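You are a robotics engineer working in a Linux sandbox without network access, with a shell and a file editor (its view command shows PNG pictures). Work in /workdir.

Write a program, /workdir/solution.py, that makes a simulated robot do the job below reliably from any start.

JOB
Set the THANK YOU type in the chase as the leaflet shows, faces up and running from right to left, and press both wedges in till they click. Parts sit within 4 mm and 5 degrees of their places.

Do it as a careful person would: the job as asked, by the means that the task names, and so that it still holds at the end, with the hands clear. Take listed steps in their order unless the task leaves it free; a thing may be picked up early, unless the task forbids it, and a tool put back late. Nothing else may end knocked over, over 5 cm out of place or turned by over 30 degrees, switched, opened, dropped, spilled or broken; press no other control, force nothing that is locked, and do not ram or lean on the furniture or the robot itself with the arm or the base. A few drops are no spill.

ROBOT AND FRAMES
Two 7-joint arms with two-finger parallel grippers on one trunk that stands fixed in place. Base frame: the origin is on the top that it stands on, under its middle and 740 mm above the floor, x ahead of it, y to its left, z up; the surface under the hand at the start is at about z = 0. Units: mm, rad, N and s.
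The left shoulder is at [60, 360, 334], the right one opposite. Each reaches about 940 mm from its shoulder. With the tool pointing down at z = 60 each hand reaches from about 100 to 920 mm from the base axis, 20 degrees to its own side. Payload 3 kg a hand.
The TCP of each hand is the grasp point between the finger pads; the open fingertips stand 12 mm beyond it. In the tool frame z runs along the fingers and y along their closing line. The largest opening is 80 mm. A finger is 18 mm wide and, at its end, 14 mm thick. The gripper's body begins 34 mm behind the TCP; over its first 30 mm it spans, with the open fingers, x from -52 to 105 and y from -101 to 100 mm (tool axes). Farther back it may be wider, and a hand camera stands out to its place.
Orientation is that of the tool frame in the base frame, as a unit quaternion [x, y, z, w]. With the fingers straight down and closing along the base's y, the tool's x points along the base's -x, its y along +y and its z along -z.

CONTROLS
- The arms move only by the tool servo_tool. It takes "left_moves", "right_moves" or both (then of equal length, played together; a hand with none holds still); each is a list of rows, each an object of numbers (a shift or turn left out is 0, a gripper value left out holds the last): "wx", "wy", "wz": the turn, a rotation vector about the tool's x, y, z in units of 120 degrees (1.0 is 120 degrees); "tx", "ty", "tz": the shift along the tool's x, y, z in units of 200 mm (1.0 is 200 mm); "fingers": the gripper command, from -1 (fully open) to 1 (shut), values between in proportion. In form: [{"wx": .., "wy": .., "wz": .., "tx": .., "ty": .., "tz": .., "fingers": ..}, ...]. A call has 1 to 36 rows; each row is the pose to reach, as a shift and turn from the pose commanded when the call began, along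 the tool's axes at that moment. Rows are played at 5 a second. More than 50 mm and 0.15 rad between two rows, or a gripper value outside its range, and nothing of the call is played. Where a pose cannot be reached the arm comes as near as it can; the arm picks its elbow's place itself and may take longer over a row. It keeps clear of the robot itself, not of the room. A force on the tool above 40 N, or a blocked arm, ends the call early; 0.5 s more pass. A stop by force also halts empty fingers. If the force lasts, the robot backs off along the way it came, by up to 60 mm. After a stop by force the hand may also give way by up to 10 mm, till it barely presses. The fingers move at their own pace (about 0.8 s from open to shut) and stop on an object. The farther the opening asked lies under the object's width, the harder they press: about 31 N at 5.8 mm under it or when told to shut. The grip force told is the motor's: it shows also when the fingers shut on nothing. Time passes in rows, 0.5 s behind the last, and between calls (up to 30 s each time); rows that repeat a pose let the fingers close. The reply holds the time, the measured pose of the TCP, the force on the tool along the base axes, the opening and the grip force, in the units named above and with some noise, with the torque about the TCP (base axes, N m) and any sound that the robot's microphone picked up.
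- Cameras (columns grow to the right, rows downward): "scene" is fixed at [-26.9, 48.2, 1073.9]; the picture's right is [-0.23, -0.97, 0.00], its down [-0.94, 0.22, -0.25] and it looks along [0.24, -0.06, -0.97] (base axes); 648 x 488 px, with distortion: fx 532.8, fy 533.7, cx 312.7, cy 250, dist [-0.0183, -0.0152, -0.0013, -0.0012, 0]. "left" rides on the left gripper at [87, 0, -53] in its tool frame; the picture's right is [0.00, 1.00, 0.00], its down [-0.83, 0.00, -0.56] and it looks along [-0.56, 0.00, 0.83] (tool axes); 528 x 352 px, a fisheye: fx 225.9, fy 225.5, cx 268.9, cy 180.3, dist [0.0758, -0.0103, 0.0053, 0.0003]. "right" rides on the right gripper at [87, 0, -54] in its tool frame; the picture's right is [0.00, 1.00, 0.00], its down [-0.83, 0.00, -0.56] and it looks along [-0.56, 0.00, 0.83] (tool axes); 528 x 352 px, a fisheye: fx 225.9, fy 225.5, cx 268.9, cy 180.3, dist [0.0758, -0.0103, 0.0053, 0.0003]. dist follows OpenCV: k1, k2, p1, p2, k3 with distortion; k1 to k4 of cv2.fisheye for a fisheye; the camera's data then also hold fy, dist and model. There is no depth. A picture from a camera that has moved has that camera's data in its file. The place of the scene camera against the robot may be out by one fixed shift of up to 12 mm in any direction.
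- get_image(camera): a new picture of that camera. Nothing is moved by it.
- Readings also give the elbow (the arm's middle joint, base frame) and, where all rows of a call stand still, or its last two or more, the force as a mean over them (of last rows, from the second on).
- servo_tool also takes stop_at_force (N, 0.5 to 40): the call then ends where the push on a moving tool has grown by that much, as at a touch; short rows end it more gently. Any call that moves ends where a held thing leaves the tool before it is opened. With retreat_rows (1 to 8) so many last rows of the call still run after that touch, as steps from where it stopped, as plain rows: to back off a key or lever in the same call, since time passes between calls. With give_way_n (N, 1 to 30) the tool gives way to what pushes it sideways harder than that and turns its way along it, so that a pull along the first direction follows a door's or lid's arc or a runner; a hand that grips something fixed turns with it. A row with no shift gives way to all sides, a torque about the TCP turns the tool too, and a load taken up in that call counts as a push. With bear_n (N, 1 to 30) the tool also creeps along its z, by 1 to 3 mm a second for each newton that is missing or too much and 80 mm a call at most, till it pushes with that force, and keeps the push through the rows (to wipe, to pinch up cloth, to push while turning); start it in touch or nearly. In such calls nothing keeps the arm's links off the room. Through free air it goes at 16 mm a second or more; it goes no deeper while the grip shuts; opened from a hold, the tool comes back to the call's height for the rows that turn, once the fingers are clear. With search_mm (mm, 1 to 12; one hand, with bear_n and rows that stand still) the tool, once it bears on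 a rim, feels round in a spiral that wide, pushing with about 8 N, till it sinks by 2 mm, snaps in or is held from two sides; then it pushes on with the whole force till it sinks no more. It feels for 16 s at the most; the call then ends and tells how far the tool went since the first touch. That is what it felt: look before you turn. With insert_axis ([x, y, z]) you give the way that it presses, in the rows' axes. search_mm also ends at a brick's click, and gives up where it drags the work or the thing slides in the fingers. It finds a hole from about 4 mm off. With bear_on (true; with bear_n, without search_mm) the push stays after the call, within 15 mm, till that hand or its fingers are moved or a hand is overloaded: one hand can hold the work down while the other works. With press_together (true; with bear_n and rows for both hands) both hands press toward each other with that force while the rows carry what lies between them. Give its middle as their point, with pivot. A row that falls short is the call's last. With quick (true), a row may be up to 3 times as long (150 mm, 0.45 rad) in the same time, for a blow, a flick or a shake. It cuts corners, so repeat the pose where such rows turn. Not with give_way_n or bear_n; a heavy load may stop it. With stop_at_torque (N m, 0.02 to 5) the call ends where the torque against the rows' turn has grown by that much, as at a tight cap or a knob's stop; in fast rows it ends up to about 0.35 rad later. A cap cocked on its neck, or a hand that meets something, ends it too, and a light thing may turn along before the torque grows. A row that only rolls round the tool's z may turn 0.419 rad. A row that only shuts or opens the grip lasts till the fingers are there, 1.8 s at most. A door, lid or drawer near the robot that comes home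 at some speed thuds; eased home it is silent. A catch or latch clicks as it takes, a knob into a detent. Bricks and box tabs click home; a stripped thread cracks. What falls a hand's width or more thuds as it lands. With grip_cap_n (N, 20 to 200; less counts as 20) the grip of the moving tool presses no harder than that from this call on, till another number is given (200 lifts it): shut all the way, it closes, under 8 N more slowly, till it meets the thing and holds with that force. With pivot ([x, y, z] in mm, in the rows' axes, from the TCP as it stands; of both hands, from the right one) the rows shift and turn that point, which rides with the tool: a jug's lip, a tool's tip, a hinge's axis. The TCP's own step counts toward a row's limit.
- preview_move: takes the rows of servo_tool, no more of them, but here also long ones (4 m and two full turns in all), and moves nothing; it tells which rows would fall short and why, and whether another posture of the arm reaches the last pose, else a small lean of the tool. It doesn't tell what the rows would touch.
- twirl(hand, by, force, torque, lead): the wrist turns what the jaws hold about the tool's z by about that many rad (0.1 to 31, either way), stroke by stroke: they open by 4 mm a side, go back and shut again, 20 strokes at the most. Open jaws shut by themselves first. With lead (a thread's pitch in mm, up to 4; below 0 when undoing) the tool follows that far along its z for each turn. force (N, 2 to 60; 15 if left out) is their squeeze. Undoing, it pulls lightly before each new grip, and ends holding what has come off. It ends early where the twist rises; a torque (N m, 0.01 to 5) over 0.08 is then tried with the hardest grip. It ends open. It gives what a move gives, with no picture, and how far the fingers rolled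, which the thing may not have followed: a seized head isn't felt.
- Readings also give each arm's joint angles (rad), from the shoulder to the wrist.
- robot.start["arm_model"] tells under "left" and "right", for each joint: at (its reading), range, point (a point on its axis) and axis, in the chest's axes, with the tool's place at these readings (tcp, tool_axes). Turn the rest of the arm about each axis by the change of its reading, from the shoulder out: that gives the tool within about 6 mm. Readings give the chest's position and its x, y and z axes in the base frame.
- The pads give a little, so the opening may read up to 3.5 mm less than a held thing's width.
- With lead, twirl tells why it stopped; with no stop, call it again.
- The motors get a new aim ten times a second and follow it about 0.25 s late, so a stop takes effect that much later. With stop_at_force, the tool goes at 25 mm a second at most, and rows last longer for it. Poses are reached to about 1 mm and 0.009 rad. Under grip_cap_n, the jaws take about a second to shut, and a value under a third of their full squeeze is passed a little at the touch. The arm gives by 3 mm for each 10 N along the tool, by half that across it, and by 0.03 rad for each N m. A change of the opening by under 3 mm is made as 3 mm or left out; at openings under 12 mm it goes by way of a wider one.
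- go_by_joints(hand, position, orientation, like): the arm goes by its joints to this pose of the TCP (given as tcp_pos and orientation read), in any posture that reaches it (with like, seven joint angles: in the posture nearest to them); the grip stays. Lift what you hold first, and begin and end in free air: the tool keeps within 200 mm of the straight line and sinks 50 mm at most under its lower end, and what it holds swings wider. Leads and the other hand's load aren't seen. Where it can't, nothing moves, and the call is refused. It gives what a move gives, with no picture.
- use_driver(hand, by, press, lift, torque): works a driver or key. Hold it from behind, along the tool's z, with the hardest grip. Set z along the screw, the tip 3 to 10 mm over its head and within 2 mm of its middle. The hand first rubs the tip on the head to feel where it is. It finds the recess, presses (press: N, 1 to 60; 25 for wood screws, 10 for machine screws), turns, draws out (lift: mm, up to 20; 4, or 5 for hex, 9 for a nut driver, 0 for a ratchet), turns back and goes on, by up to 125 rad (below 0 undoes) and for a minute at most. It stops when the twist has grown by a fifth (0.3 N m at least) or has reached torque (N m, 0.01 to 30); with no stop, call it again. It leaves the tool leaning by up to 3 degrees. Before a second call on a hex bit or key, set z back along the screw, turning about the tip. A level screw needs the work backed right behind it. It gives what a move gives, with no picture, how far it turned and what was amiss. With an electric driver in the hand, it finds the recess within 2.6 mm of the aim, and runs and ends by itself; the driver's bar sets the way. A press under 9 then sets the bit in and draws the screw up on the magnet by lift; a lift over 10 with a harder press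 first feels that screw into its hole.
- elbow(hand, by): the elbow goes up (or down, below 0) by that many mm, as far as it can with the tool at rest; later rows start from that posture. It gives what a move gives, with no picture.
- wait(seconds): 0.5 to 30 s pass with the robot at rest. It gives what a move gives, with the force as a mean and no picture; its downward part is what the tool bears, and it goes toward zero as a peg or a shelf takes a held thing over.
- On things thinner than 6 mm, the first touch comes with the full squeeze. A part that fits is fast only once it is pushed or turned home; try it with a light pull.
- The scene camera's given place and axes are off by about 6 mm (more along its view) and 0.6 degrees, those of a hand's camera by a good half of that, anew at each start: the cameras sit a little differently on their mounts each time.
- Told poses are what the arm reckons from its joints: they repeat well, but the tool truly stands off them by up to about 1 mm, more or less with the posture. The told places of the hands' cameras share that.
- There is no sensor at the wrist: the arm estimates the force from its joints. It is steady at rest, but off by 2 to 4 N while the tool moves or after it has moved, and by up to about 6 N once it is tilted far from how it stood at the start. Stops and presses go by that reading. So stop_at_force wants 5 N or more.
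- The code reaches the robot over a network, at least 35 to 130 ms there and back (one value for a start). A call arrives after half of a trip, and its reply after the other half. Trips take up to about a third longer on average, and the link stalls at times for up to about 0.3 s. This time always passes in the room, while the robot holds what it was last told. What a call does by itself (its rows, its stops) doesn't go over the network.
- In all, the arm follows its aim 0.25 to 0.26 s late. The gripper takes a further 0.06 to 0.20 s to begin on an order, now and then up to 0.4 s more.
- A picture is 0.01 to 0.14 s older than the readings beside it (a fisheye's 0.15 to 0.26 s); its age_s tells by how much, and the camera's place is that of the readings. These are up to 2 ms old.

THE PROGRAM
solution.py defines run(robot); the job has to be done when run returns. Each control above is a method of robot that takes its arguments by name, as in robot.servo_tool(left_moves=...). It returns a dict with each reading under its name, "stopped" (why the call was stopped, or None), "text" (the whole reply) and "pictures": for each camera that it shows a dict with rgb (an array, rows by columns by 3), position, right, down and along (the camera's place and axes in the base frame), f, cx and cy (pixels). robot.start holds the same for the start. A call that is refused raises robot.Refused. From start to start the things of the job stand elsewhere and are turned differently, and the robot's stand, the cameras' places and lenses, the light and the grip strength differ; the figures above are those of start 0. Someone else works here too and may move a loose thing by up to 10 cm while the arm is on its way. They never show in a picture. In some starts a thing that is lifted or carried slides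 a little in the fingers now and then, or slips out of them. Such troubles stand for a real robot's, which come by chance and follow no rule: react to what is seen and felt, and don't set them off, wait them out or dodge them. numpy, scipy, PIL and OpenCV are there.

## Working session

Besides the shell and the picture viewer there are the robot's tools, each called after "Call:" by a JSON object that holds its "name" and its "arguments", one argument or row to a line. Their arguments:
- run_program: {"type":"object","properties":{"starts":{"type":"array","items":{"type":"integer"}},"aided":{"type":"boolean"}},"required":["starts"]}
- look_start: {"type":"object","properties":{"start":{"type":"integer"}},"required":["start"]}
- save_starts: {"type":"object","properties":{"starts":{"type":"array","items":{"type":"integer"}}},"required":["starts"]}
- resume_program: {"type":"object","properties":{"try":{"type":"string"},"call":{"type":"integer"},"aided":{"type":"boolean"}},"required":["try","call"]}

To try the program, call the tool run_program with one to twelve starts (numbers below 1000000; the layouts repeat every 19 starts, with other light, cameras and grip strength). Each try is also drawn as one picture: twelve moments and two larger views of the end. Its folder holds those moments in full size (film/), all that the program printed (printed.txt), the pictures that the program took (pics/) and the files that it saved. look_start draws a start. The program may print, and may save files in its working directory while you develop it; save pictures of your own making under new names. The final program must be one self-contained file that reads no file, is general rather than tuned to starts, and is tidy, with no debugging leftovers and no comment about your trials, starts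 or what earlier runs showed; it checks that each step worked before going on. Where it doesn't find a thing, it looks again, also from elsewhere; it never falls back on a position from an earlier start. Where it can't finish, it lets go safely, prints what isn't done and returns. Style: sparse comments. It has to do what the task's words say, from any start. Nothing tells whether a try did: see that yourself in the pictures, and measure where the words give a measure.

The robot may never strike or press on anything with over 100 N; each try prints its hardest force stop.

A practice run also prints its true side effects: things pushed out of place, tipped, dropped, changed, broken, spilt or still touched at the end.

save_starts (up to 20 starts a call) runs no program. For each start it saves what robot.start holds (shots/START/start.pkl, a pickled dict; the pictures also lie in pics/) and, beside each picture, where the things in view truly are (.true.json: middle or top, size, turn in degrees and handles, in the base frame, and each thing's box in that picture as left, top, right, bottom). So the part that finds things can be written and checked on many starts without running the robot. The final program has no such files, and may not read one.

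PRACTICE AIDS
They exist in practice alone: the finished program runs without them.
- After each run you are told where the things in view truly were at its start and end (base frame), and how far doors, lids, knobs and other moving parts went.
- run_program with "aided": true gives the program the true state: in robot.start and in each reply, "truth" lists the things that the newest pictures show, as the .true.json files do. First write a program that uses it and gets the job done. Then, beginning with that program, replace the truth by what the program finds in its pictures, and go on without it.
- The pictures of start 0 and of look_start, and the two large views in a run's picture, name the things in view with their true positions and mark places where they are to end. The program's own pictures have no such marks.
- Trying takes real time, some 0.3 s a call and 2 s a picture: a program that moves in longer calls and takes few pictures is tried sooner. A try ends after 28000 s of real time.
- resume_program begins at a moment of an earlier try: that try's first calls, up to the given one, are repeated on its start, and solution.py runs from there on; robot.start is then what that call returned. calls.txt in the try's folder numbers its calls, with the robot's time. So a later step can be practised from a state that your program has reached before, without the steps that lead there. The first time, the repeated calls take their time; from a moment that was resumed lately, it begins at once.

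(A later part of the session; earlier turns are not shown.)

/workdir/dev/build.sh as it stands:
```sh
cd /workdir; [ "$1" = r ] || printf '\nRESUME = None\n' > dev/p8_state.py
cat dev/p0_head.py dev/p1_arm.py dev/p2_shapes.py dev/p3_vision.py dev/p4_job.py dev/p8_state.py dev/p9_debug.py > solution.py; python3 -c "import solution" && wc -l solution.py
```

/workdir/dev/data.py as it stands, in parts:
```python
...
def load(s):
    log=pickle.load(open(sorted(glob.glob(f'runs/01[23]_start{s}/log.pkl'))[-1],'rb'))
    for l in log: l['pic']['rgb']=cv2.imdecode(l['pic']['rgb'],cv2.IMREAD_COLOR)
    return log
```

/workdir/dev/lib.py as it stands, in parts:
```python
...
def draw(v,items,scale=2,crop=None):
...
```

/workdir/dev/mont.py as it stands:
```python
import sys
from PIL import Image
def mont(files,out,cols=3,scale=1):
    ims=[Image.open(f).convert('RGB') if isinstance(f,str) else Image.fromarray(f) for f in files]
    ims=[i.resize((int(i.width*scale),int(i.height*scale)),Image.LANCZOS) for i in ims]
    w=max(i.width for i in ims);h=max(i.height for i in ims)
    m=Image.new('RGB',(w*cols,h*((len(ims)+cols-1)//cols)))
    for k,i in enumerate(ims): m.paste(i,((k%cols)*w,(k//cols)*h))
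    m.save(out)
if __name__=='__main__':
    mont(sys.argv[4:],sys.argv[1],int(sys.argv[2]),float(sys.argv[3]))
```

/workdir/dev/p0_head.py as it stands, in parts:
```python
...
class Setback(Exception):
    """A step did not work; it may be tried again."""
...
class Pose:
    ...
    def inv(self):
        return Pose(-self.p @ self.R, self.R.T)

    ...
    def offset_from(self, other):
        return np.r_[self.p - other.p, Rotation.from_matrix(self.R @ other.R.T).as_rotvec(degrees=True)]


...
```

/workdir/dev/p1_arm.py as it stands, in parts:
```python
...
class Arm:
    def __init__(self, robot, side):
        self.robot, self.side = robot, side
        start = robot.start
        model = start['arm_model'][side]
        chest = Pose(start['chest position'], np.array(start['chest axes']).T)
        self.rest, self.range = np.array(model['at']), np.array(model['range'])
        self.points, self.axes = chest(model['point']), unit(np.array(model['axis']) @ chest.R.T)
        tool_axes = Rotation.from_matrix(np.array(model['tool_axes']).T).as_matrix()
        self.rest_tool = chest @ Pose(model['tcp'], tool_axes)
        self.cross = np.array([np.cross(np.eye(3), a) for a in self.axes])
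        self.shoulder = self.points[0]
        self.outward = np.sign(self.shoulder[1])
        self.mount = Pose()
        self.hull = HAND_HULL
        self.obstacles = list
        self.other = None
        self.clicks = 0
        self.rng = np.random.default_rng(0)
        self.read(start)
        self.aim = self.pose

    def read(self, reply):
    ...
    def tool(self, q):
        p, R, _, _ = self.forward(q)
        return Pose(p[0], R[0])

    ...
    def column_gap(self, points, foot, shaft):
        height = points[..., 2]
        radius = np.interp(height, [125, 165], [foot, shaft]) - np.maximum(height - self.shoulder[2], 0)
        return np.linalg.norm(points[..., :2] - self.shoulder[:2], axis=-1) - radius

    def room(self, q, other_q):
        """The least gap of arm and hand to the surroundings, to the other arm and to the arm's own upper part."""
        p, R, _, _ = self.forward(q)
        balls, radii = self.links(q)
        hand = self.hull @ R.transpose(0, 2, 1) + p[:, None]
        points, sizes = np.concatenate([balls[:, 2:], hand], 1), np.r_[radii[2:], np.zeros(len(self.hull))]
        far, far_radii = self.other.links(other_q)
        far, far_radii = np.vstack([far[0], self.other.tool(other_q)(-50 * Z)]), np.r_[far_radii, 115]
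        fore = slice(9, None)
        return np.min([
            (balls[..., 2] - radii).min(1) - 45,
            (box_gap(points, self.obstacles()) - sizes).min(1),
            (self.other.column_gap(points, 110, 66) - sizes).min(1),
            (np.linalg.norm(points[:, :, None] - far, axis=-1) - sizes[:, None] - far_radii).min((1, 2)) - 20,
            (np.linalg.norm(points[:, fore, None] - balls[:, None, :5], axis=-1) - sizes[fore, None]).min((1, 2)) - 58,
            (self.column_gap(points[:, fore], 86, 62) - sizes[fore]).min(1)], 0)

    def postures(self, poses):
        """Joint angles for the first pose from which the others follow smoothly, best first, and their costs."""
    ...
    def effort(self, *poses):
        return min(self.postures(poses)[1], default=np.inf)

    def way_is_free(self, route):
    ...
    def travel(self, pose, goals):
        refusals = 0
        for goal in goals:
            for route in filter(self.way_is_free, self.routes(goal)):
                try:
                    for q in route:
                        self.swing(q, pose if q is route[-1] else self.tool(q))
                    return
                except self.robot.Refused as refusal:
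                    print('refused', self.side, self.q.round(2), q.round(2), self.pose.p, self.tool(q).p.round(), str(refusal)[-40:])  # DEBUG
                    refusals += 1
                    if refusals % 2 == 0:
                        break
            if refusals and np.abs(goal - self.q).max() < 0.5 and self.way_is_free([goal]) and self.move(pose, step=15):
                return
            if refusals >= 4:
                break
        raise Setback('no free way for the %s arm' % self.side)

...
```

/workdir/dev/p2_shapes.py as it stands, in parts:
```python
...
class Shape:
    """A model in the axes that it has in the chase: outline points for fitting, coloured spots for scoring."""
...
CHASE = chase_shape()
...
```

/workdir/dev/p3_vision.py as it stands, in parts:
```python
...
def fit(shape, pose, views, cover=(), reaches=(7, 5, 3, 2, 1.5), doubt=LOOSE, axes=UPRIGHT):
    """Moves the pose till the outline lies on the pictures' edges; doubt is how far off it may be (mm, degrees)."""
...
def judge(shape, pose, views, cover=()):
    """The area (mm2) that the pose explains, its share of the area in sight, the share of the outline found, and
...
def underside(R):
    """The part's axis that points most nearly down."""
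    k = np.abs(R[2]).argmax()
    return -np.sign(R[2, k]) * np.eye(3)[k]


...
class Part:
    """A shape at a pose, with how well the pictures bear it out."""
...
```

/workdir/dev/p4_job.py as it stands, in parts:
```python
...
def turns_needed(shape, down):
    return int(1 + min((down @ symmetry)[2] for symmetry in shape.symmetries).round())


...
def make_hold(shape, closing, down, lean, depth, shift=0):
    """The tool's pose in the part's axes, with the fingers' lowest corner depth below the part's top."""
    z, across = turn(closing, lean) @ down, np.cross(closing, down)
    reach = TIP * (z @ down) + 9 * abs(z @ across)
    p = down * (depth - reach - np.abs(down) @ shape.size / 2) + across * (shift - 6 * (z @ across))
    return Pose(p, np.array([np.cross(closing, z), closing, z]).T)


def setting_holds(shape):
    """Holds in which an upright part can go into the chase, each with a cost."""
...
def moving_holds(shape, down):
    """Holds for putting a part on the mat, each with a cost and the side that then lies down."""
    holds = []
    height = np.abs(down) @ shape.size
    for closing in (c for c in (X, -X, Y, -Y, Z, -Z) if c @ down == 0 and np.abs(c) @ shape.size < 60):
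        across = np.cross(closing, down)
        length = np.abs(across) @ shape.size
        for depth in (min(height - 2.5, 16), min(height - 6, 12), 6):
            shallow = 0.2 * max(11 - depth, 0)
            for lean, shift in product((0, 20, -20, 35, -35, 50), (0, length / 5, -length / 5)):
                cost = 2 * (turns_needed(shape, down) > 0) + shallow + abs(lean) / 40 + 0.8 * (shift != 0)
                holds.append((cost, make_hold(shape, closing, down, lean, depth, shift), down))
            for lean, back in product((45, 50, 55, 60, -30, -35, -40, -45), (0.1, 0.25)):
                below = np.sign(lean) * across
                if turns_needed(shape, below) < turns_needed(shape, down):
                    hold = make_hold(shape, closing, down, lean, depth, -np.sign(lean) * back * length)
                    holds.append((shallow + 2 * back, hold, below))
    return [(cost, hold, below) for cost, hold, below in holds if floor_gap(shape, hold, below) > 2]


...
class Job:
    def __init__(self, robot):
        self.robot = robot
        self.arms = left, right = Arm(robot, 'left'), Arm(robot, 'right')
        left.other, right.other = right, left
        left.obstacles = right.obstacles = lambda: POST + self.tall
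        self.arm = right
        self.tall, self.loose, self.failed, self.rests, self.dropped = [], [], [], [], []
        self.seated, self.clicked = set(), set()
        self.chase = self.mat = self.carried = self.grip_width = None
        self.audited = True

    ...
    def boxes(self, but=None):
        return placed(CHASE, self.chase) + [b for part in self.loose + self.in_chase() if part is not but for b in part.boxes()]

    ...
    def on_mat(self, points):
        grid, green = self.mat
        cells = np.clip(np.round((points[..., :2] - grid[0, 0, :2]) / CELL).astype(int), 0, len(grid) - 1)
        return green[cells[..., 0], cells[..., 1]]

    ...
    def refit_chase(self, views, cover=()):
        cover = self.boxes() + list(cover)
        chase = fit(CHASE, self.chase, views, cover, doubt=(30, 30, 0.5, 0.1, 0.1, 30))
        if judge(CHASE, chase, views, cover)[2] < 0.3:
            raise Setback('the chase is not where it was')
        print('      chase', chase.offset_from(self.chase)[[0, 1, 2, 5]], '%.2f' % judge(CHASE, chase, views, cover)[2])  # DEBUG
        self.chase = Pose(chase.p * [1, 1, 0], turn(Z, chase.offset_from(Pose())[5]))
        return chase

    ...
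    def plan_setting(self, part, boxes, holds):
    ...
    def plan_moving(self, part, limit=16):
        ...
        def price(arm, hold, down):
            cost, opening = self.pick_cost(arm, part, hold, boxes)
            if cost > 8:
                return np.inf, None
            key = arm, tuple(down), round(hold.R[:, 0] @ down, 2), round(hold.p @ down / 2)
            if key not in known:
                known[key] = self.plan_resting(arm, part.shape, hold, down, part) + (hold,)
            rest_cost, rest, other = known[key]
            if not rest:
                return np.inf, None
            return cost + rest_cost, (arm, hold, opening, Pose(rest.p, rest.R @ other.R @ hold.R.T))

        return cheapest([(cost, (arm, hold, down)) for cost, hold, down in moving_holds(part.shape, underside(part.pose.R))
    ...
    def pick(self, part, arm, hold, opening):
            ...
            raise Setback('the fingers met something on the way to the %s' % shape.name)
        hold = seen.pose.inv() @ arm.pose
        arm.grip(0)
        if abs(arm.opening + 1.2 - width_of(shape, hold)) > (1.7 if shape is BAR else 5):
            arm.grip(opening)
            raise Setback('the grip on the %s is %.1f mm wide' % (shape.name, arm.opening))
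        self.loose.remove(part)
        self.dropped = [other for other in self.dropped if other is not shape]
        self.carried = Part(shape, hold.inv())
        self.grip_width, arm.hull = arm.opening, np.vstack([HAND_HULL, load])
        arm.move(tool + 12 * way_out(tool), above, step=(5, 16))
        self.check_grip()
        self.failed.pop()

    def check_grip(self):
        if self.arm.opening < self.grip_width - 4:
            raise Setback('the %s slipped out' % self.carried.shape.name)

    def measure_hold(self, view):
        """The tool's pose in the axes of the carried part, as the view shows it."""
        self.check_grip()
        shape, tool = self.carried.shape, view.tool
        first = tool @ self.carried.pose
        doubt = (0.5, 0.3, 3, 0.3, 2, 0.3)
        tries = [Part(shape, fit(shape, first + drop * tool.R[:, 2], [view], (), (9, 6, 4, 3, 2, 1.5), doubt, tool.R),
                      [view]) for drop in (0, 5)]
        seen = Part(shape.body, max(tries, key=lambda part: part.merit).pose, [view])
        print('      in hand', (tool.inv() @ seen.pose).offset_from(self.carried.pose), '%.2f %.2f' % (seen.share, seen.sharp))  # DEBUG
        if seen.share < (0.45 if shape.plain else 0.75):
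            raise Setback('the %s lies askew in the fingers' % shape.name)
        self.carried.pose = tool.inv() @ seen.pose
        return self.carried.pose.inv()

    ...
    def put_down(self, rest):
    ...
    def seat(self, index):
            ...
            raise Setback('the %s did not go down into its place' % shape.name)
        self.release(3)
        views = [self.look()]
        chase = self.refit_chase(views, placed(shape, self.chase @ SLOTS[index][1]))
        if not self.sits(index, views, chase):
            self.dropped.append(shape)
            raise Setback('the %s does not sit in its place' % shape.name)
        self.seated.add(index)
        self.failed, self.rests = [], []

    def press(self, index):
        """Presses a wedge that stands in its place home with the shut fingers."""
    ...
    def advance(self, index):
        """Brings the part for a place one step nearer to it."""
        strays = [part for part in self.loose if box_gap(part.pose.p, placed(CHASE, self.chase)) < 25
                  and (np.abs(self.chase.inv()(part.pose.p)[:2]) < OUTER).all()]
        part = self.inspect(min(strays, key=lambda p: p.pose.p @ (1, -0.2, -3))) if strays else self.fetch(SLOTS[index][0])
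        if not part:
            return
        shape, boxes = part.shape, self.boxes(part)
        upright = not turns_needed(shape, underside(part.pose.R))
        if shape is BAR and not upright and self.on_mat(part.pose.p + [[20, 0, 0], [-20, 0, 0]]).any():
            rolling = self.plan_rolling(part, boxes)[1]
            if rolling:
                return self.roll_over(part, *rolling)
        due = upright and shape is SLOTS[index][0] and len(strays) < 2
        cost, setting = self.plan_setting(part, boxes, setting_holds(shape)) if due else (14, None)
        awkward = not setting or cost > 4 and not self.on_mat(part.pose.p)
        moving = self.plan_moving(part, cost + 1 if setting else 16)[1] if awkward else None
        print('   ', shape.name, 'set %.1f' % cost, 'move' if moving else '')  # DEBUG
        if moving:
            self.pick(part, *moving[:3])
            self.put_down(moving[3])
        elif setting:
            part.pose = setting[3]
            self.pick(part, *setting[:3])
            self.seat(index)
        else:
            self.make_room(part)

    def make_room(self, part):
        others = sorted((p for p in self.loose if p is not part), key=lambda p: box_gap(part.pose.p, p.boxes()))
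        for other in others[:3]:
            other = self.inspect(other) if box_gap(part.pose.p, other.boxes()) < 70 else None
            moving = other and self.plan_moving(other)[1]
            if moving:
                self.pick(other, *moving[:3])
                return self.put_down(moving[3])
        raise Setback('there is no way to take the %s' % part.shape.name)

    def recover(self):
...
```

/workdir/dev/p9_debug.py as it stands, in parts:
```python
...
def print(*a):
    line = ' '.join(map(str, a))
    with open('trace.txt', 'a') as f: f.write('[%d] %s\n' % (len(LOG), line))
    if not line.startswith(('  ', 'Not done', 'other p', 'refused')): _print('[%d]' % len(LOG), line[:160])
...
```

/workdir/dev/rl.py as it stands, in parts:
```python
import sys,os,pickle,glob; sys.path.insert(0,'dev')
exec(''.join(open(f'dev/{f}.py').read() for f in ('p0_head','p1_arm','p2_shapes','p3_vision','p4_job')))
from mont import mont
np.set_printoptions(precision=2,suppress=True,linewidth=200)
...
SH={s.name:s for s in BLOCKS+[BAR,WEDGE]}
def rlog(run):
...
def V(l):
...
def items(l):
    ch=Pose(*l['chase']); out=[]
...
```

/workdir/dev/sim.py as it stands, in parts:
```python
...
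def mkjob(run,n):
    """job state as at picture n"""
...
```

Call:
{"name": "resume_program", "arguments": {
  "try": "023_start13",
  "call": 162,
  "aided": true
}}

```text
start 13: the program ran to its end; ended at 326 s after 12 calls; force stops 0; side effects: none; picture: runs/024_start13/film.png
truly, at the start (base frame, mm): letter t block middle [448.0, 242.0, 20.0], turned -142.0 degrees; letter h block middle [418.0, 158.0, 20.0], turned -107.0 degrees; letter a block middle [424.0, 402.0, 20.0], turned -17.0 degrees; letter n block middle [485.0, 295.0, 16.0], turned 99.0 degrees; letter k block middle [174.0, 395.0, 12.0], turned 165.0 degrees; spacer bar middle [406.0, -356.0, 16.0], turned -65.0 degrees; heart ornament middle [345.0, 240.0, 20.0], turned -90.0 degrees; letter y block middle [421.0, 306.0, 20.0], turned -90.0 degrees; letter o block middle [344.0, 174.0, 20.0], turned -90.0 degrees; letter u block middle [170.0, 191.0, 12.0], turned 111.0 degrees; flower ornament middle [171.0, 291.0, 12.0], turned -2.0 degrees; spacer bar middle [270.0, -384.0, 14.0], turned 20.0 degrees; locking wedge middle [261.0, -195.0, 16.0], turned 1.0 degrees; locking wedge middle [241.0, -264.0, 12.0], turned 7.0 degrees; type leaflet middle [611.0, -92.0, 133.0], turned -91.0 degrees; type board middle [345.0, 272.0, 4.0], turned -90.0 degrees
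truly, at the end (base frame, mm): letter t block middle [387.0, -84.0, 19.0], turned -90.0 degrees; letter h block middle [386.0, -53.0, 19.0], turned 90.0 degrees; letter a block middle [386.0, -21.0, 19.0], turned -90.0 degrees; letter n block middle [386.0, 10.0, 19.0], turned -90.0 degrees; letter k block middle [174.0, 395.0, 12.0], turned 165.0 degrees; spacer bar middle [406.0, -356.0, 16.0], turned -65.0 degrees; letter y block middle [421.0, 306.0, 20.0], turned -90.0 degrees; letter o block middle [344.0, 174.0, 20.0], turned -90.0 degrees; letter u block middle [170.0, 191.0, 12.0], turned 111.0 degrees; flower ornament middle [171.0, 291.0, 12.0], turned -2.0 degrees; spacer bar middle [270.0, -384.0, 14.0], turned 20.0 degrees; locking wedge middle [261.0, -195.0, 16.0], turned 1.0 degrees; locking wedge middle [241.0, -264.0, 12.0], turned 7.0 degrees; type board middle [345.0, 272.0, 4.0], turned -90.0 degrees; type chase middle [340.0, -20.0, 10.0], turned -90.0 degrees
, 7 (row 5: the arm would meet the robot's body; short by 6.0 mm and 0.0 rad; no clear posture reaches the last pose from here; it does with the tool turned by [-0.157, 0.052, 0.192] rad about the base axes)
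50 6 -11 [189.3 391.   31.6] every row is in reach
55 12 -6 [184.7 392.2  25.3] left hand would fall short: row 7 (row 7: the arm would meet the robot's body; short by 6.0 mm and 0.0 rad; another posture of the arm reaches the last pose)
55 6 -6 [184.7 392.2  31.3] left hand would fall short: row 6, 7, 8 (row 6: the arm would meet the robot's body; short by 6.0 mm and 0.0 rad; no clear posture reaches the last pose from here; it does with the tool turned by [-0.14, 0.035, 0.209] rad about the base axes)
55 6 -11 [189.6 390.9  31.3] every row is in reach
60 10 -6 [185.  392.1  26.8] left hand would fall short: row 7, 8 (row 7: the arm would meet the robot's body; short by 5.0 mm and 0.0 rad; another posture of the arm reaches the last pose)
60 6 -6 [185.  392.1  30.8] left hand would fall short: row 6, 7, 8 (row 6: the arm would meet the robot's body; short by 5.0 mm and 0.0 rad; no clear posture reaches the last pose from here; it does with the tool turned by [-0.122, 0.035, 0.227] rad about the base axes)
60 6 -11 [189.8 390.8  30.8] every row is in reach
45 6 -11 [188.9 391.1  31.8] left hand would fall short: row 7 (row 7: the arm would meet the robot's body; short by 5.0 mm and 0.0 rad; no clear posture reaches the last pose from here; it does with the tool turned by [-0.175, 0.052, 0.192] rad about the base axes)
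[ 5.2 -1.8 13.5] time: 325.5
left_tcp_pos: [189.6, 390.5, 39.1]
left_orientation: [0.119, 0.897, 0.055, -0.421]
left_wrist_force: [2.4, 1.7, 2.0]
left_torque: [-0.27, 0.17, 0.25]
left_gripper_width: 54.0
left_grasp_force: 0.0
left_joint angles: [0.042, 0.223, -0.051, 2.929, -0.264, 0.866, -0.012]
left_elbow: [210.2, 358.1, 624.0]
left hand out of reach, approached as far as the arm can: row 14 (row 14: the arm would meet the robot's body; short by 4.0 mm and 0.0 rad)
right_tcp_pos: [386.7, -613.5, 343.5]
right_orientation: [0.004, 1.0, 0.005, -0.009]
right_wrist_force: [1.1, 0.6, -0.6]
right_torque: [-0.27, 0.15, 0.11]
right_gripper_width: 79.9
right_grasp_force: 0.0
right_joint angles: [0.005, -0.497, -0.602, 2.447, -0.3, 1.154, -0.401]
right_elbow: [-31.0, -407.0, 644.0]
left joints allow a turn about the tool's z of: [0.0, -0.175]
chest position: [-0.1, 0.0, 333.9]
chest axes: [[1.0, 0.0001, 0.0], [-0.0001, 1.0, 0.0], [0.0, 0.0, 1.0]]
```

```bash
cd /workdir; cat dev/t16.py; cat > dev/t24.py <<'E'
exec(open('dev/rl.py').read())
ims=[]
for d in sorted(glob.glob('runs/02[03]_*/log.pkl')+glob.glob('runs/019_*/log.pkl')):
  log=pickle.load(open(d,'rb'))
  for n,l in enumerate(log[:140]):
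    if not l['carried']: continue
    view=V(l); shape=SH[l['carried'][0]]; tool=view.tool; first=tool@Pose(*l['carried'][1]); doubt=(0.5, 0.3, 3, 0.3, 2, 0.3)
    tries=[Part(shape, fit(shape, first + drop * tool.R[:, 2], [view], (), (9, 6, 4, 3, 2, 1.5), doubt, tool.R),[view]) for drop in (0, 5)]
    dz=[(t.pose.p-first.p)@tool.R[:,2] for t in tries]
    if abs(dz[0]-dz[1])>1.5 or abs(dz[0])>2: print(d[5:-8],n+1,shape.name,['%.1f m%d s%.2f e%.2f'%(z,t.merit,t.share,t.sharp) for z,t in zip(dz,tries)])
E
python3 dev/t24.py; python3 - <<'E'
import json,glob,numpy as np
out=[]
for s in range(19):
    T={}
    for f in glob.glob(f'shots/{s}/pics/*.true.json'):
        j=json.load(open(f)); j=j if isinstance(j,list) else j.get('things',j)
        for t in j:
            c=t.get('centre') or t.get('middle'); T[t['name'],tuple(c)]=min(np.hypot(c[0]-60,abs(c[1])-360),999)
    print(s,sorted((round(d),k[0][:9],k[1][:2]) for k,d in T.items())[:2])
E
```

```text
exec(open('dev/rl.py').read())
for run in sys.argv[1:]:
  for i,l in enumerate(rlog(run)):
    if l['carried']:
        shape=SH[l['carried'][0]]; view=V(l); tool=view.tool; c=Pose(*l['carried'][1]); first=tool@c
        tries=[Part(shape,fit(shape,first+drop*tool.R[:,2],[view],(),(9,6,4,3,2,1.5),(0.5,0.3,3,0.3,2,0.3),tool.R),[view]) for drop in (0,5)]
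        p=max(tries,key=lambda p:p.merit); b=Part(shape.body,p.pose,[view])
        print(i+1,shape.name,(tool.inv()@p.pose).offset_from(c)[[0,2,4]].round(1),'%.2f %.2f | %.2f %.2f'%(p.share,p.sharp,b.share,b.sharp),end=' ;  ')
019_start15 33 H ['-0.2 m325 s0.94 e0.53', '6.5 m7 s0.51 e0.11']
019_start15 43 N ['-0.5 m237 s0.91 e0.40', '5.9 m1 s0.38 e0.10']
019_start15 53 K ['-0.2 m433 s0.95 e0.50', '6.7 m12 s0.54 e0.13']
019_start15 86 O ['-0.3 m133 s0.95 e0.42', '6.3 m11 s0.81 e0.21']
019_start15 91 U ['-0.2 m276 s0.94 e0.56', '7.0 m1 s0.49 e0.20']
019_start15 96 flower ['-0.4 m1025 s0.95 e0.65', '7.0 m262 s0.65 e0.05']
019_start15 121 wedge ['-0.7 m556 s0.93 e0.46', '6.0 m399 s0.75 e0.33']
019_start15 130 wedge ['-2.4 m383 s0.88 e0.27', '4.8 m239 s0.68 e0.16']
019_start15 139 wedge ['-2.3 m637 s0.96 e0.58', '4.7 m381 s0.77 e0.29']
019_start2 28 T ['-0.9 m356 s0.93 e0.39', '9.1 m10 s0.33 e0.17']
019_start2 38 A ['-1.0 m386 s0.93 e0.38', '7.6 m5 s0.37 e0.10']
019_start2 48 K ['-0.9 m304 s0.94 e0.30', '7.1 m15 s0.42 e0.09']
019_start2 63 Y ['-0.8 m259 s0.84 e0.32', '7.3 m8 s0.47 e0.08']
019_start2 68 O ['-0.8 m199 s0.91 e0.43', '9.4 m2 s0.30 e0.11']
019_start2 108 wedge ['2.8 m581 s0.98 e0.85', '2.8 m550 s0.98 e0.85']
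019_start6 28 T ['-0.2 m345 s0.90 e0.41', '8.2 m11 s0.42 e0.21']
019_start6 33 H ['-0.1 m240 s0.94 e0.30', '7.8 m2 s0.28 e0.08']
019_start6 42 A ['-1.1 m372 s0.93 e0.35', '6.8 m2 s0.32 e0.10']
019_start6 47 N ['-0.2 m190 s0.94 e0.32', '6.1 m2 s0.39 e0.09']
019_start6 56 K ['-1.3 m319 s0.95 e0.31', '6.4 m11 s0.33 e0.09']
019_start6 73 bar ['6.0 m1394 s1.00 e0.82', '6.4 m1414 s1.00 e0.84']
019_start6 92 bar ['-4.2 m678 s0.92 e0.53', '10.7 m820 s0.93 e0.40']
019_start8 28 T ['-0.8 m275 s0.79 e0.41', '8.2 m3 s0.24 e0.26']
019_start8 43 N ['3.0 m304 s0.84 e0.41', '3.2 m300 s0.85 e0.41']
019_start8 48 K ['0.6 m216 s0.95 e0.28', '6.4 m40 s0.77 e0.17']
019_start8 63 Y ['-1.3 m323 s0.77 e0.40', '6.5 m6 s0.32 e0.12']
019_start8 88 wedge ['-1.6 m488 s1.00 e0.97', '5.0 m15 s0.31 e0.00']
019_start8 97 wedge ['-0.4 m414 s0.92 e0.72', '8.4 m227 s0.68 e0.40']
020_start6 48 Y ['-2.0 m197 s0.83 e0.26', '6.4 m7 s0.43 e0.12']
020_start6 53 O ['-1.4 m119 s0.92 e0.24', '7.8 m2 s0.34 e0.11']
020_start6 58 U ['-1.2 m193 s0.94 e0.35', '7.6 m1 s0.44 e0.14']
020_start6 63 flower ['-1.6 m248 s0.69 e0.15', '4.7 m152 s0.46 e0.05']
020_start6 86 wedge ['-0.3 m888 s0.98 e0.90', '4.9 m164 s0.65 e0.07']
020_start6 106 wedge ['-0.3 m912 s0.99 e0.91', '4.5 m162 s0.66 e0.04']
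020_start6 122 wedge ['-0.4 m911 s0.98 e0.93', '5.0 m168 s0.65 e0.07']
020_start6 138 wedge ['-2.2 m882 s0.98 e0.91', '4.9 m115 s0.56 e0.03']
023_start10 28 T ['-0.5 m146 s0.85 e0.36', '7.5 m20 s0.46 e0.29']
023_start10 52 K ['-0.3 m223 s0.89 e0.28', '7.9 m26 s0.45 e0.12']
023_start10 61 K ['-0.6 m311 s0.92 e0.49', '8.4 m0 s0.09 e0.12']
023_start10 76 Y ['-1.4 m111 s0.81 e0.15', '6.0 m14 s0.46 e0.09']
023_start10 86 U ['-0.7 m137 s0.87 e0.28', '7.9 m4 s0.35 e0.20']
023_start11 28 T ['-2.2 m155 s0.84 e0.37', '6.6 m20 s0.34 e0.28']
023_start11 52 K ['-1.0 m355 s0.95 e0.37', '7.8 m7 s0.20 e0.12']
023_start11 67 Y ['-2.0 m181 s0.83 e0.31', '6.8 m5 s0.38 e0.11']
023_start11 76 O ['-0.6 m149 s0.87 e0.33', '8.9 m1 s0.18 e0.11']
023_start11 85 U ['-0.6 m223 s0.92 e0.38', '8.1 m1 s0.17 e0.14']
023_start11 117 wedge ['-1.3 m472 s1.00 e0.88', '4.9 m27 s0.40 e0.03']
023_start13 28 T ['-0.6 m241 s0.88 e0.44', '8.2 m54 s0.44 e0.33']
023_start13 33 H ['0.1 m240 s0.94 e0.40', '8.4 m7 s0.34 e0.12']
023_start13 38 A ['-0.9 m436 s0.94 e0.44', '6.2 m5 s0.49 e0.13']
023_start13 43 N ['-0.8 m206 s0.94 e0.38', '5.3 m3 s0.53 e0.11']
023_start14 33 H ['-0.5 m289 s0.94 e0.41', '5.5 m4 s0.38 e0.10']
023_start14 43 N ['-1.2 m251 s0.93 e0.39', '5.4 m6 s0.36 e0.10']
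023_start14 48 K ['-0.5 m332 s0.93 e0.48', '8.5 m0 s0.09 e0.11']
023_start14 53 bar ['-3.8 m1835 s0.97 e0.81', '-3.1 m1790 s0.95 e0.81']
023_start14 67 Y ['-0.7 m455 s0.93 e0.36', '6.0 m6 s0.44 e0.09']
023_start14 72 O ['-0.7 m192 s0.93 e0.53', '6.9 m3 s0.36 e0.13']
023_start14 77 U ['-0.7 m169 s0.96 e0.23', '4.2 m19 s0.68 e0.16']
023_start14 82 flower ['1.5 m239 s0.81 e0.05', '5.0 m234 s0.75 e0.05']
023_start14 83 flower ['-4.1 m842 s0.95 e0.55', '2.3 m273 s0.67 e0.11']
0 [(166, 'letter u ', (191.0, 258.0)), (196, 'spacer ba', (253.0, -394.0))]
1 [(168, 'letter u ', (196.0, 262.0)), (197, 'locking w', (256.0, -339.0))]
2 [(155, 'letter u ', (184.0, 267.0)), (190, 'locking w', (239.0, -295.0))]
3 [(178, 'locking w', (237.0, -379.0)), (199, 'letter u ', (178.0, 200.0))]
4 [(190, 'letter u ', (174.0, 208.0)), (205, 'locking w', (259.0, -310.0))]
5 [(176, 'letter k ', (177.0, 229.0)), (220, 'locking w', (278.0, -389.0))]
6 [(147, 'letter k ', (196.0, 305.0)), (204, 'locking w', (262.0, -335.0))]
7 [(213, 'letter k ', (270.0, 397.0)), (238, 'letter u ', (185.0, 158.0))]
8 [(180, 'letter k ', (186.0, 231.0)), (234, 'locking w', (292.0, -330.0))]
9 [(196, 'locking w', (256.0, -363.0)), (221, 'flower or', (178.0, 173.0))]
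10 [(135, 'letter k ', (194.0, 342.0)), (200, 'flower or', (191.0, 209.0))]
11 [(125, 'letter k ', (184.0, 378.0)), (142, 'letter u ', (180.0, 284.0))]
12 [(200, 'locking w', (260.0, -354.0)), (206, 'letter k ', (172.0, 187.0))]
13 [(119, 'letter k ', (174.0, 395.0)), (131, 'flower or', (171.0, 291.0))]
14 [(139, 'locking w', (190.0, -410.0)), (163, 'locking w', (223.0, -355.0))]
15 [(180, 'letter u ', (197.0, 243.0)), (203, 'locking w', (258.0, -403.0))]
16 [(181, 'letter u ', (221.0, 277.0)), (213, 'locking w', (261.0, -431.0))]
17 [(142, 'letter k ', (174.0, 275.0)), (215, 'letter u ', (182.0, 183.0))]
18 [(128, 'letter k ', (134.0, 256.0)), (153, 'spacer ba', (211.0, -336.0))]
```

```bash
cd /workdir; python3 - <<'E'
exec(open('dev/rl.py').read())
ims=[]
for run,n in (('023_start14',82),('020_start6',63),('023_start14',77),('023_start10',76)):
    l=rlog(run)[n-1]; v=V(l); sh=SH[l['carried'][0]]; p=v.tool@Pose(*l['carried'][1])
    ims+=[draw(v,[(Shape('',(1,1,1)),p)],3,170),draw(v,[(sh,p)],3,170)]
    print(l['carried'][1][0], l['carried'][1][1][:,2])
mont(ims,'pics/b.png',4,.8)
E
```

```text
[ 1.17  0.51 13.37] [-0.21  0.   -0.98]
[-0.26  0.64 12.3 ] [-0.  0. -1.]
[ 1.58  0.05 13.26] [-0.21 -0.   -0.98]
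[ 0.06 -0.58 12.4 ] [ 0. -0. -1.]
```

View /workdir/pics/b.png

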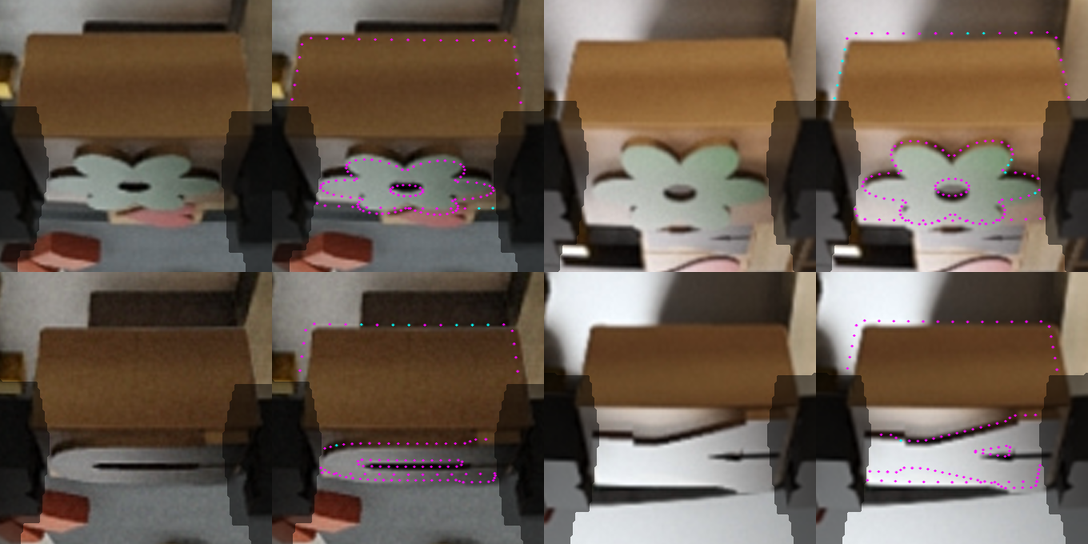

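```bash
cd /workdir; cat > dev/t24.py <<'E'
exec(open('dev/rl.py').read())
ims=[]; D=[]
for d in sorted(glob.glob('runs/02[03]_*/log.pkl')+glob.glob('runs/019_*/log.pkl')):
  log=pickle.load(open(d,'rb'))
  for n,l in enumerate(log[:140]):
    if not l['carried'] or SH[l['carried'][0]].plain: continue
    view=V(l); shape=SH[l['carried'][0]]; tool=view.tool; first=tool@Pose(*l['carried'][1]); doubt=(0.5, 0.3, 3, 0.3, 2, 0.3)
    r=[]
    for sh in (shape,shape.body):
        tries=[Part(sh, fit(sh, first + drop * tool.R[:, 2], [view], (), (9, 6, 4, 3, 2, 1.5), doubt, tool.R),[view]) for drop in (0, 5)]
        t=max(tries,key=lambda t:t.merit); e=(tool.inv()@t.pose).offset_from(tool.inv()@first); b=Part(shape.body,t.pose,[view]); r+=[e[2],e[4],b.share,b.sharp]
    D.append(r)
    if abs(r[0]-r[4])>1 or r[3]<.3 or r[7]<.3: print(d[5:-8],n+1,shape.name,np.array(r))
D=np.array(D); print(len(D),np.median(D,0),D.std(0))
E
python3 dev/t24.py
```

```text
019_start15 86 O [-0.34  0.18  1.    0.21  9.01  1.62  0.84  0.4 ]
019_start15 91 U [-0.16  0.75  0.99  0.16  1.03 -0.01  0.94  0.19]
019_start15 96 flower [-0.4   0.05  1.    0.37 -0.26  0.32  1.    0.27]
019_start2 63 Y [-0.77 -0.97  1.    0.31 -1.17  0.11  1.    0.29]
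019_start2 92 flower [-0.13 -0.48  1.    0.29 -0.42  0.38  1.    0.29]
020_start6 48 Y [-2.01 -1.26  1.    0.29 -2.83 -0.26  1.    0.29]
020_start6 53 O [-1.44 -0.78  1.    0.24  0.23  0.04  0.91  0.27]
020_start6 58 U [-1.16 -1.47  1.    0.26  1.27  0.04  0.91  0.26]
020_start6 63 flower [-1.6  -1.86  1.    0.3  -1.82 -0.02  1.    0.29]
023_start10 71 heart [ 1.87 -0.41  0.86  0.32 -0.07 -0.26  1.    0.28]
023_start10 76 Y [-1.43 -0.42  1.    0.24 -1.45  0.03  1.    0.27]
023_start11 67 Y [-2.   -1.    1.    0.29 -2.07  0.11  1.    0.27]
023_start11 76 O [-0.58  1.17  0.93  0.29 -0.44 -0.16  0.92  0.27]
023_start14 77 U [-0.74  0.92  0.97  0.16 -0.56  0.03  0.97  0.19]
023_start14 82 flower [ 1.54 -0.15  1.    0.17  1.35  0.1   1.    0.18]
023_start14 83 flower [-4.13  0.45  1.    0.57 -3.04 -1.93  1.    0.58]
89 [-0.56 -0.18  1.    0.46 -0.37  0.04  1.    0.45] [0.85 0.73 0.23 0.17 1.32 0.54 0.23 0.16]
```

```bash
cd /workdir; python3 - <<'E'
s=open('dev/p4_job.py').read()
s=s.replace("seen = Part(shape.body, max(tries, key=lambda part: part.merit).pose, [view])","seen = Part(shape.body, tries[int(tries[1].merit > 1.3 * abs(tries[0].merit))].pose, [view])")
s=s.replace("if judge(CHASE, chase, views, cover)[2] < 0.3:","if judge(CHASE, chase, views, cover)[2] < (0.18 if np.abs(chase.offset_from(self.chase)).max() < 2.5 else 0.3):")
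s=s.replace('''                holds.append((cost, make_hold(shape, closing, down, lean, depth, shift), down))
''','''                holds.append((cost, make_hold(shape, closing, down, lean, depth, shift), down))
            for lean, margin in product((50, 55), (5, 2) if length < 60 else ()):
                cost = 2 * (turns_needed(shape, down) > 0) + shallow + 4 - margin / 3
                holds.append((cost, make_hold(shape, closing, down, lean, depth, margin - length / 2), down))
''')
s=s.replace("            if cost > 8:\n                return np.inf, None\n","            if cost > 12:\n                return np.inf, None\n")
s=s.replace('''        self.check_grip()
        self.failed.pop()
''','''        self.check_grip()
''')
s=s.replace('''        self.carried = Part(shape, hold.inv())
''','''        self.carried, self.origin = Part(shape, hold.inv()), seen.pose
''')
s=s.replace("self.chase = self.mat = self.carried = self.grip_width = None","self.chase = self.mat = self.carried = self.origin = self.grip_width = None")
s=s.replace('''            if not rest:
                raise Setback('there is no room to put the %s down' % shape.name)
            self.put_down(rest)
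''','''            self.put_down(rest or self.origin)
''')
s=s.replace('''        awkward = not setting or cost > 4 and not self.on_mat(part.pose.p)
        moving = self.plan_moving(part, cost + 1 if setting else 16)[1] if awkward else None
''','''        awkward = not setting or cost > 4 and not self.rests
        moving = self.plan_moving(part, cost + 2.5 if setting else 22)[1] if awkward else None
''')
s=s.replace('''        raise Setback('there is no way to take the %s' % part.shape.name)
''','''        self.failed, self.rests = [], []
        raise Setback('there is no way to take the %s' % part.shape.name)
''')
open('dev/p4_job.py','w').write(s)
s=open('dev/p1_arm.py').read()
s=s.replace('''            (self.column_gap(points[:, fore], 86, 62) - sizes[fore]).min(1)], 0)''','''            (self.column_gap(points[:, fore], 86, 62) - sizes[fore]).min(1),
            np.minimum(self.column_gap(p, 86, 62), self.other.column_gap(p, 86, 62)) - 46], 0)''')
s=s.replace('''        return min(self.postures(poses)[1], default=np.inf)
''','''        doubt = sum(np.abs(poses[0].offset_from(pose)).max() < 60 for pose in self.unreached)
        return min(self.postures(poses)[1], default=np.inf) + 3 * doubt
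''')
s=s.replace('''        raise Setback('no free way for the %s arm' % self.side)''','''        self.unreached.append(pose)
        raise Setback('no free way for the %s arm' % self.side)''')
s=s.replace("        self.clicks = 0\n","        self.clicks, self.unreached = 0, []\n")
open('dev/p1_arm.py','w').write(s)
E
cat > dev/t23.py <<'E'
exec(open('dev/sim.py').read())
job,log=mkjob('023_start13',47)
for part in job.loose:
    t=time.time(); boxes=job.boxes(part); up=not turns_needed(part.shape,underside(part.pose.R))
    cs,st=job.plan_setting(part,boxes,setting_holds(part.shape)) if up else (14,None)
    print(part.shape.name,part.pose.p,'set %.1f'%cs,end=' ')
    if cs>4:
        c,m=job.plan_moving(part,22); T=m and part.pose@m[1]
        print('move %.1f'%c,m and (m[0].side,T.p,T.R[:,2],m[3].p),end='')
    print(' %.0fs'%(time.time()-t))
E
python3 dev/t23.py
```

```text
heart [343.62 240.97  19.5 ] set 0.7  0s
wedge [ 259.93 -195.13   16.  ] set 14.0 move 3.7 ('left', array([ 259.96, -201.97,   28.99]), array([-0.  ,  0.57, -0.82]), array([ 147.42, -179.87,   17.  ])) 1s
flower [170.65 290.8   11.5 ] set 9.0 move 5.8 ('left', array([175.24, 290.7 ,  25.61]), array([-0.77,  0.02, -0.64]), array([ 147.42, -179.87,   11.5 ])) 11s
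wedge [ 239.73 -264.46   13.1 ] set 14.0 move 4.9 ('left', array([ 239.02, -264.24,   22.16]), array([-0.04, -0.04, -1.  ]), array([ 179.42, -179.87,    8.  ])) 1s
bar [ 404.73 -356.57   15.5 ] set 0.0  0s
bar [ 269.23 -384.25   14.3 ] set 9.0 move 5.8 ('right', array([ 272.4 , -385.55,   27.8 ]), array([-0.53, -0.05, -0.84]), array([211.42, -51.87,   7.5 ])) 8s
Y [420.47 305.63  19.82] set 0.3  0s
U [170.02 190.55  11.5 ] set 1.7  0s
O [343.41 174.04  19.83] set 0.9  0s
K [174.21 394.96  11.5 ] set 9.0 move 7.7 ('left', array([192.15, 390.05,  25.61]), array([-0.74,  0.2 , -0.64]), array([ 147.42, -179.87,   11.5 ])) 12s
```

```bash
cd /workdir; sh dev/build.sh
```

```text
1648 solution.py
```

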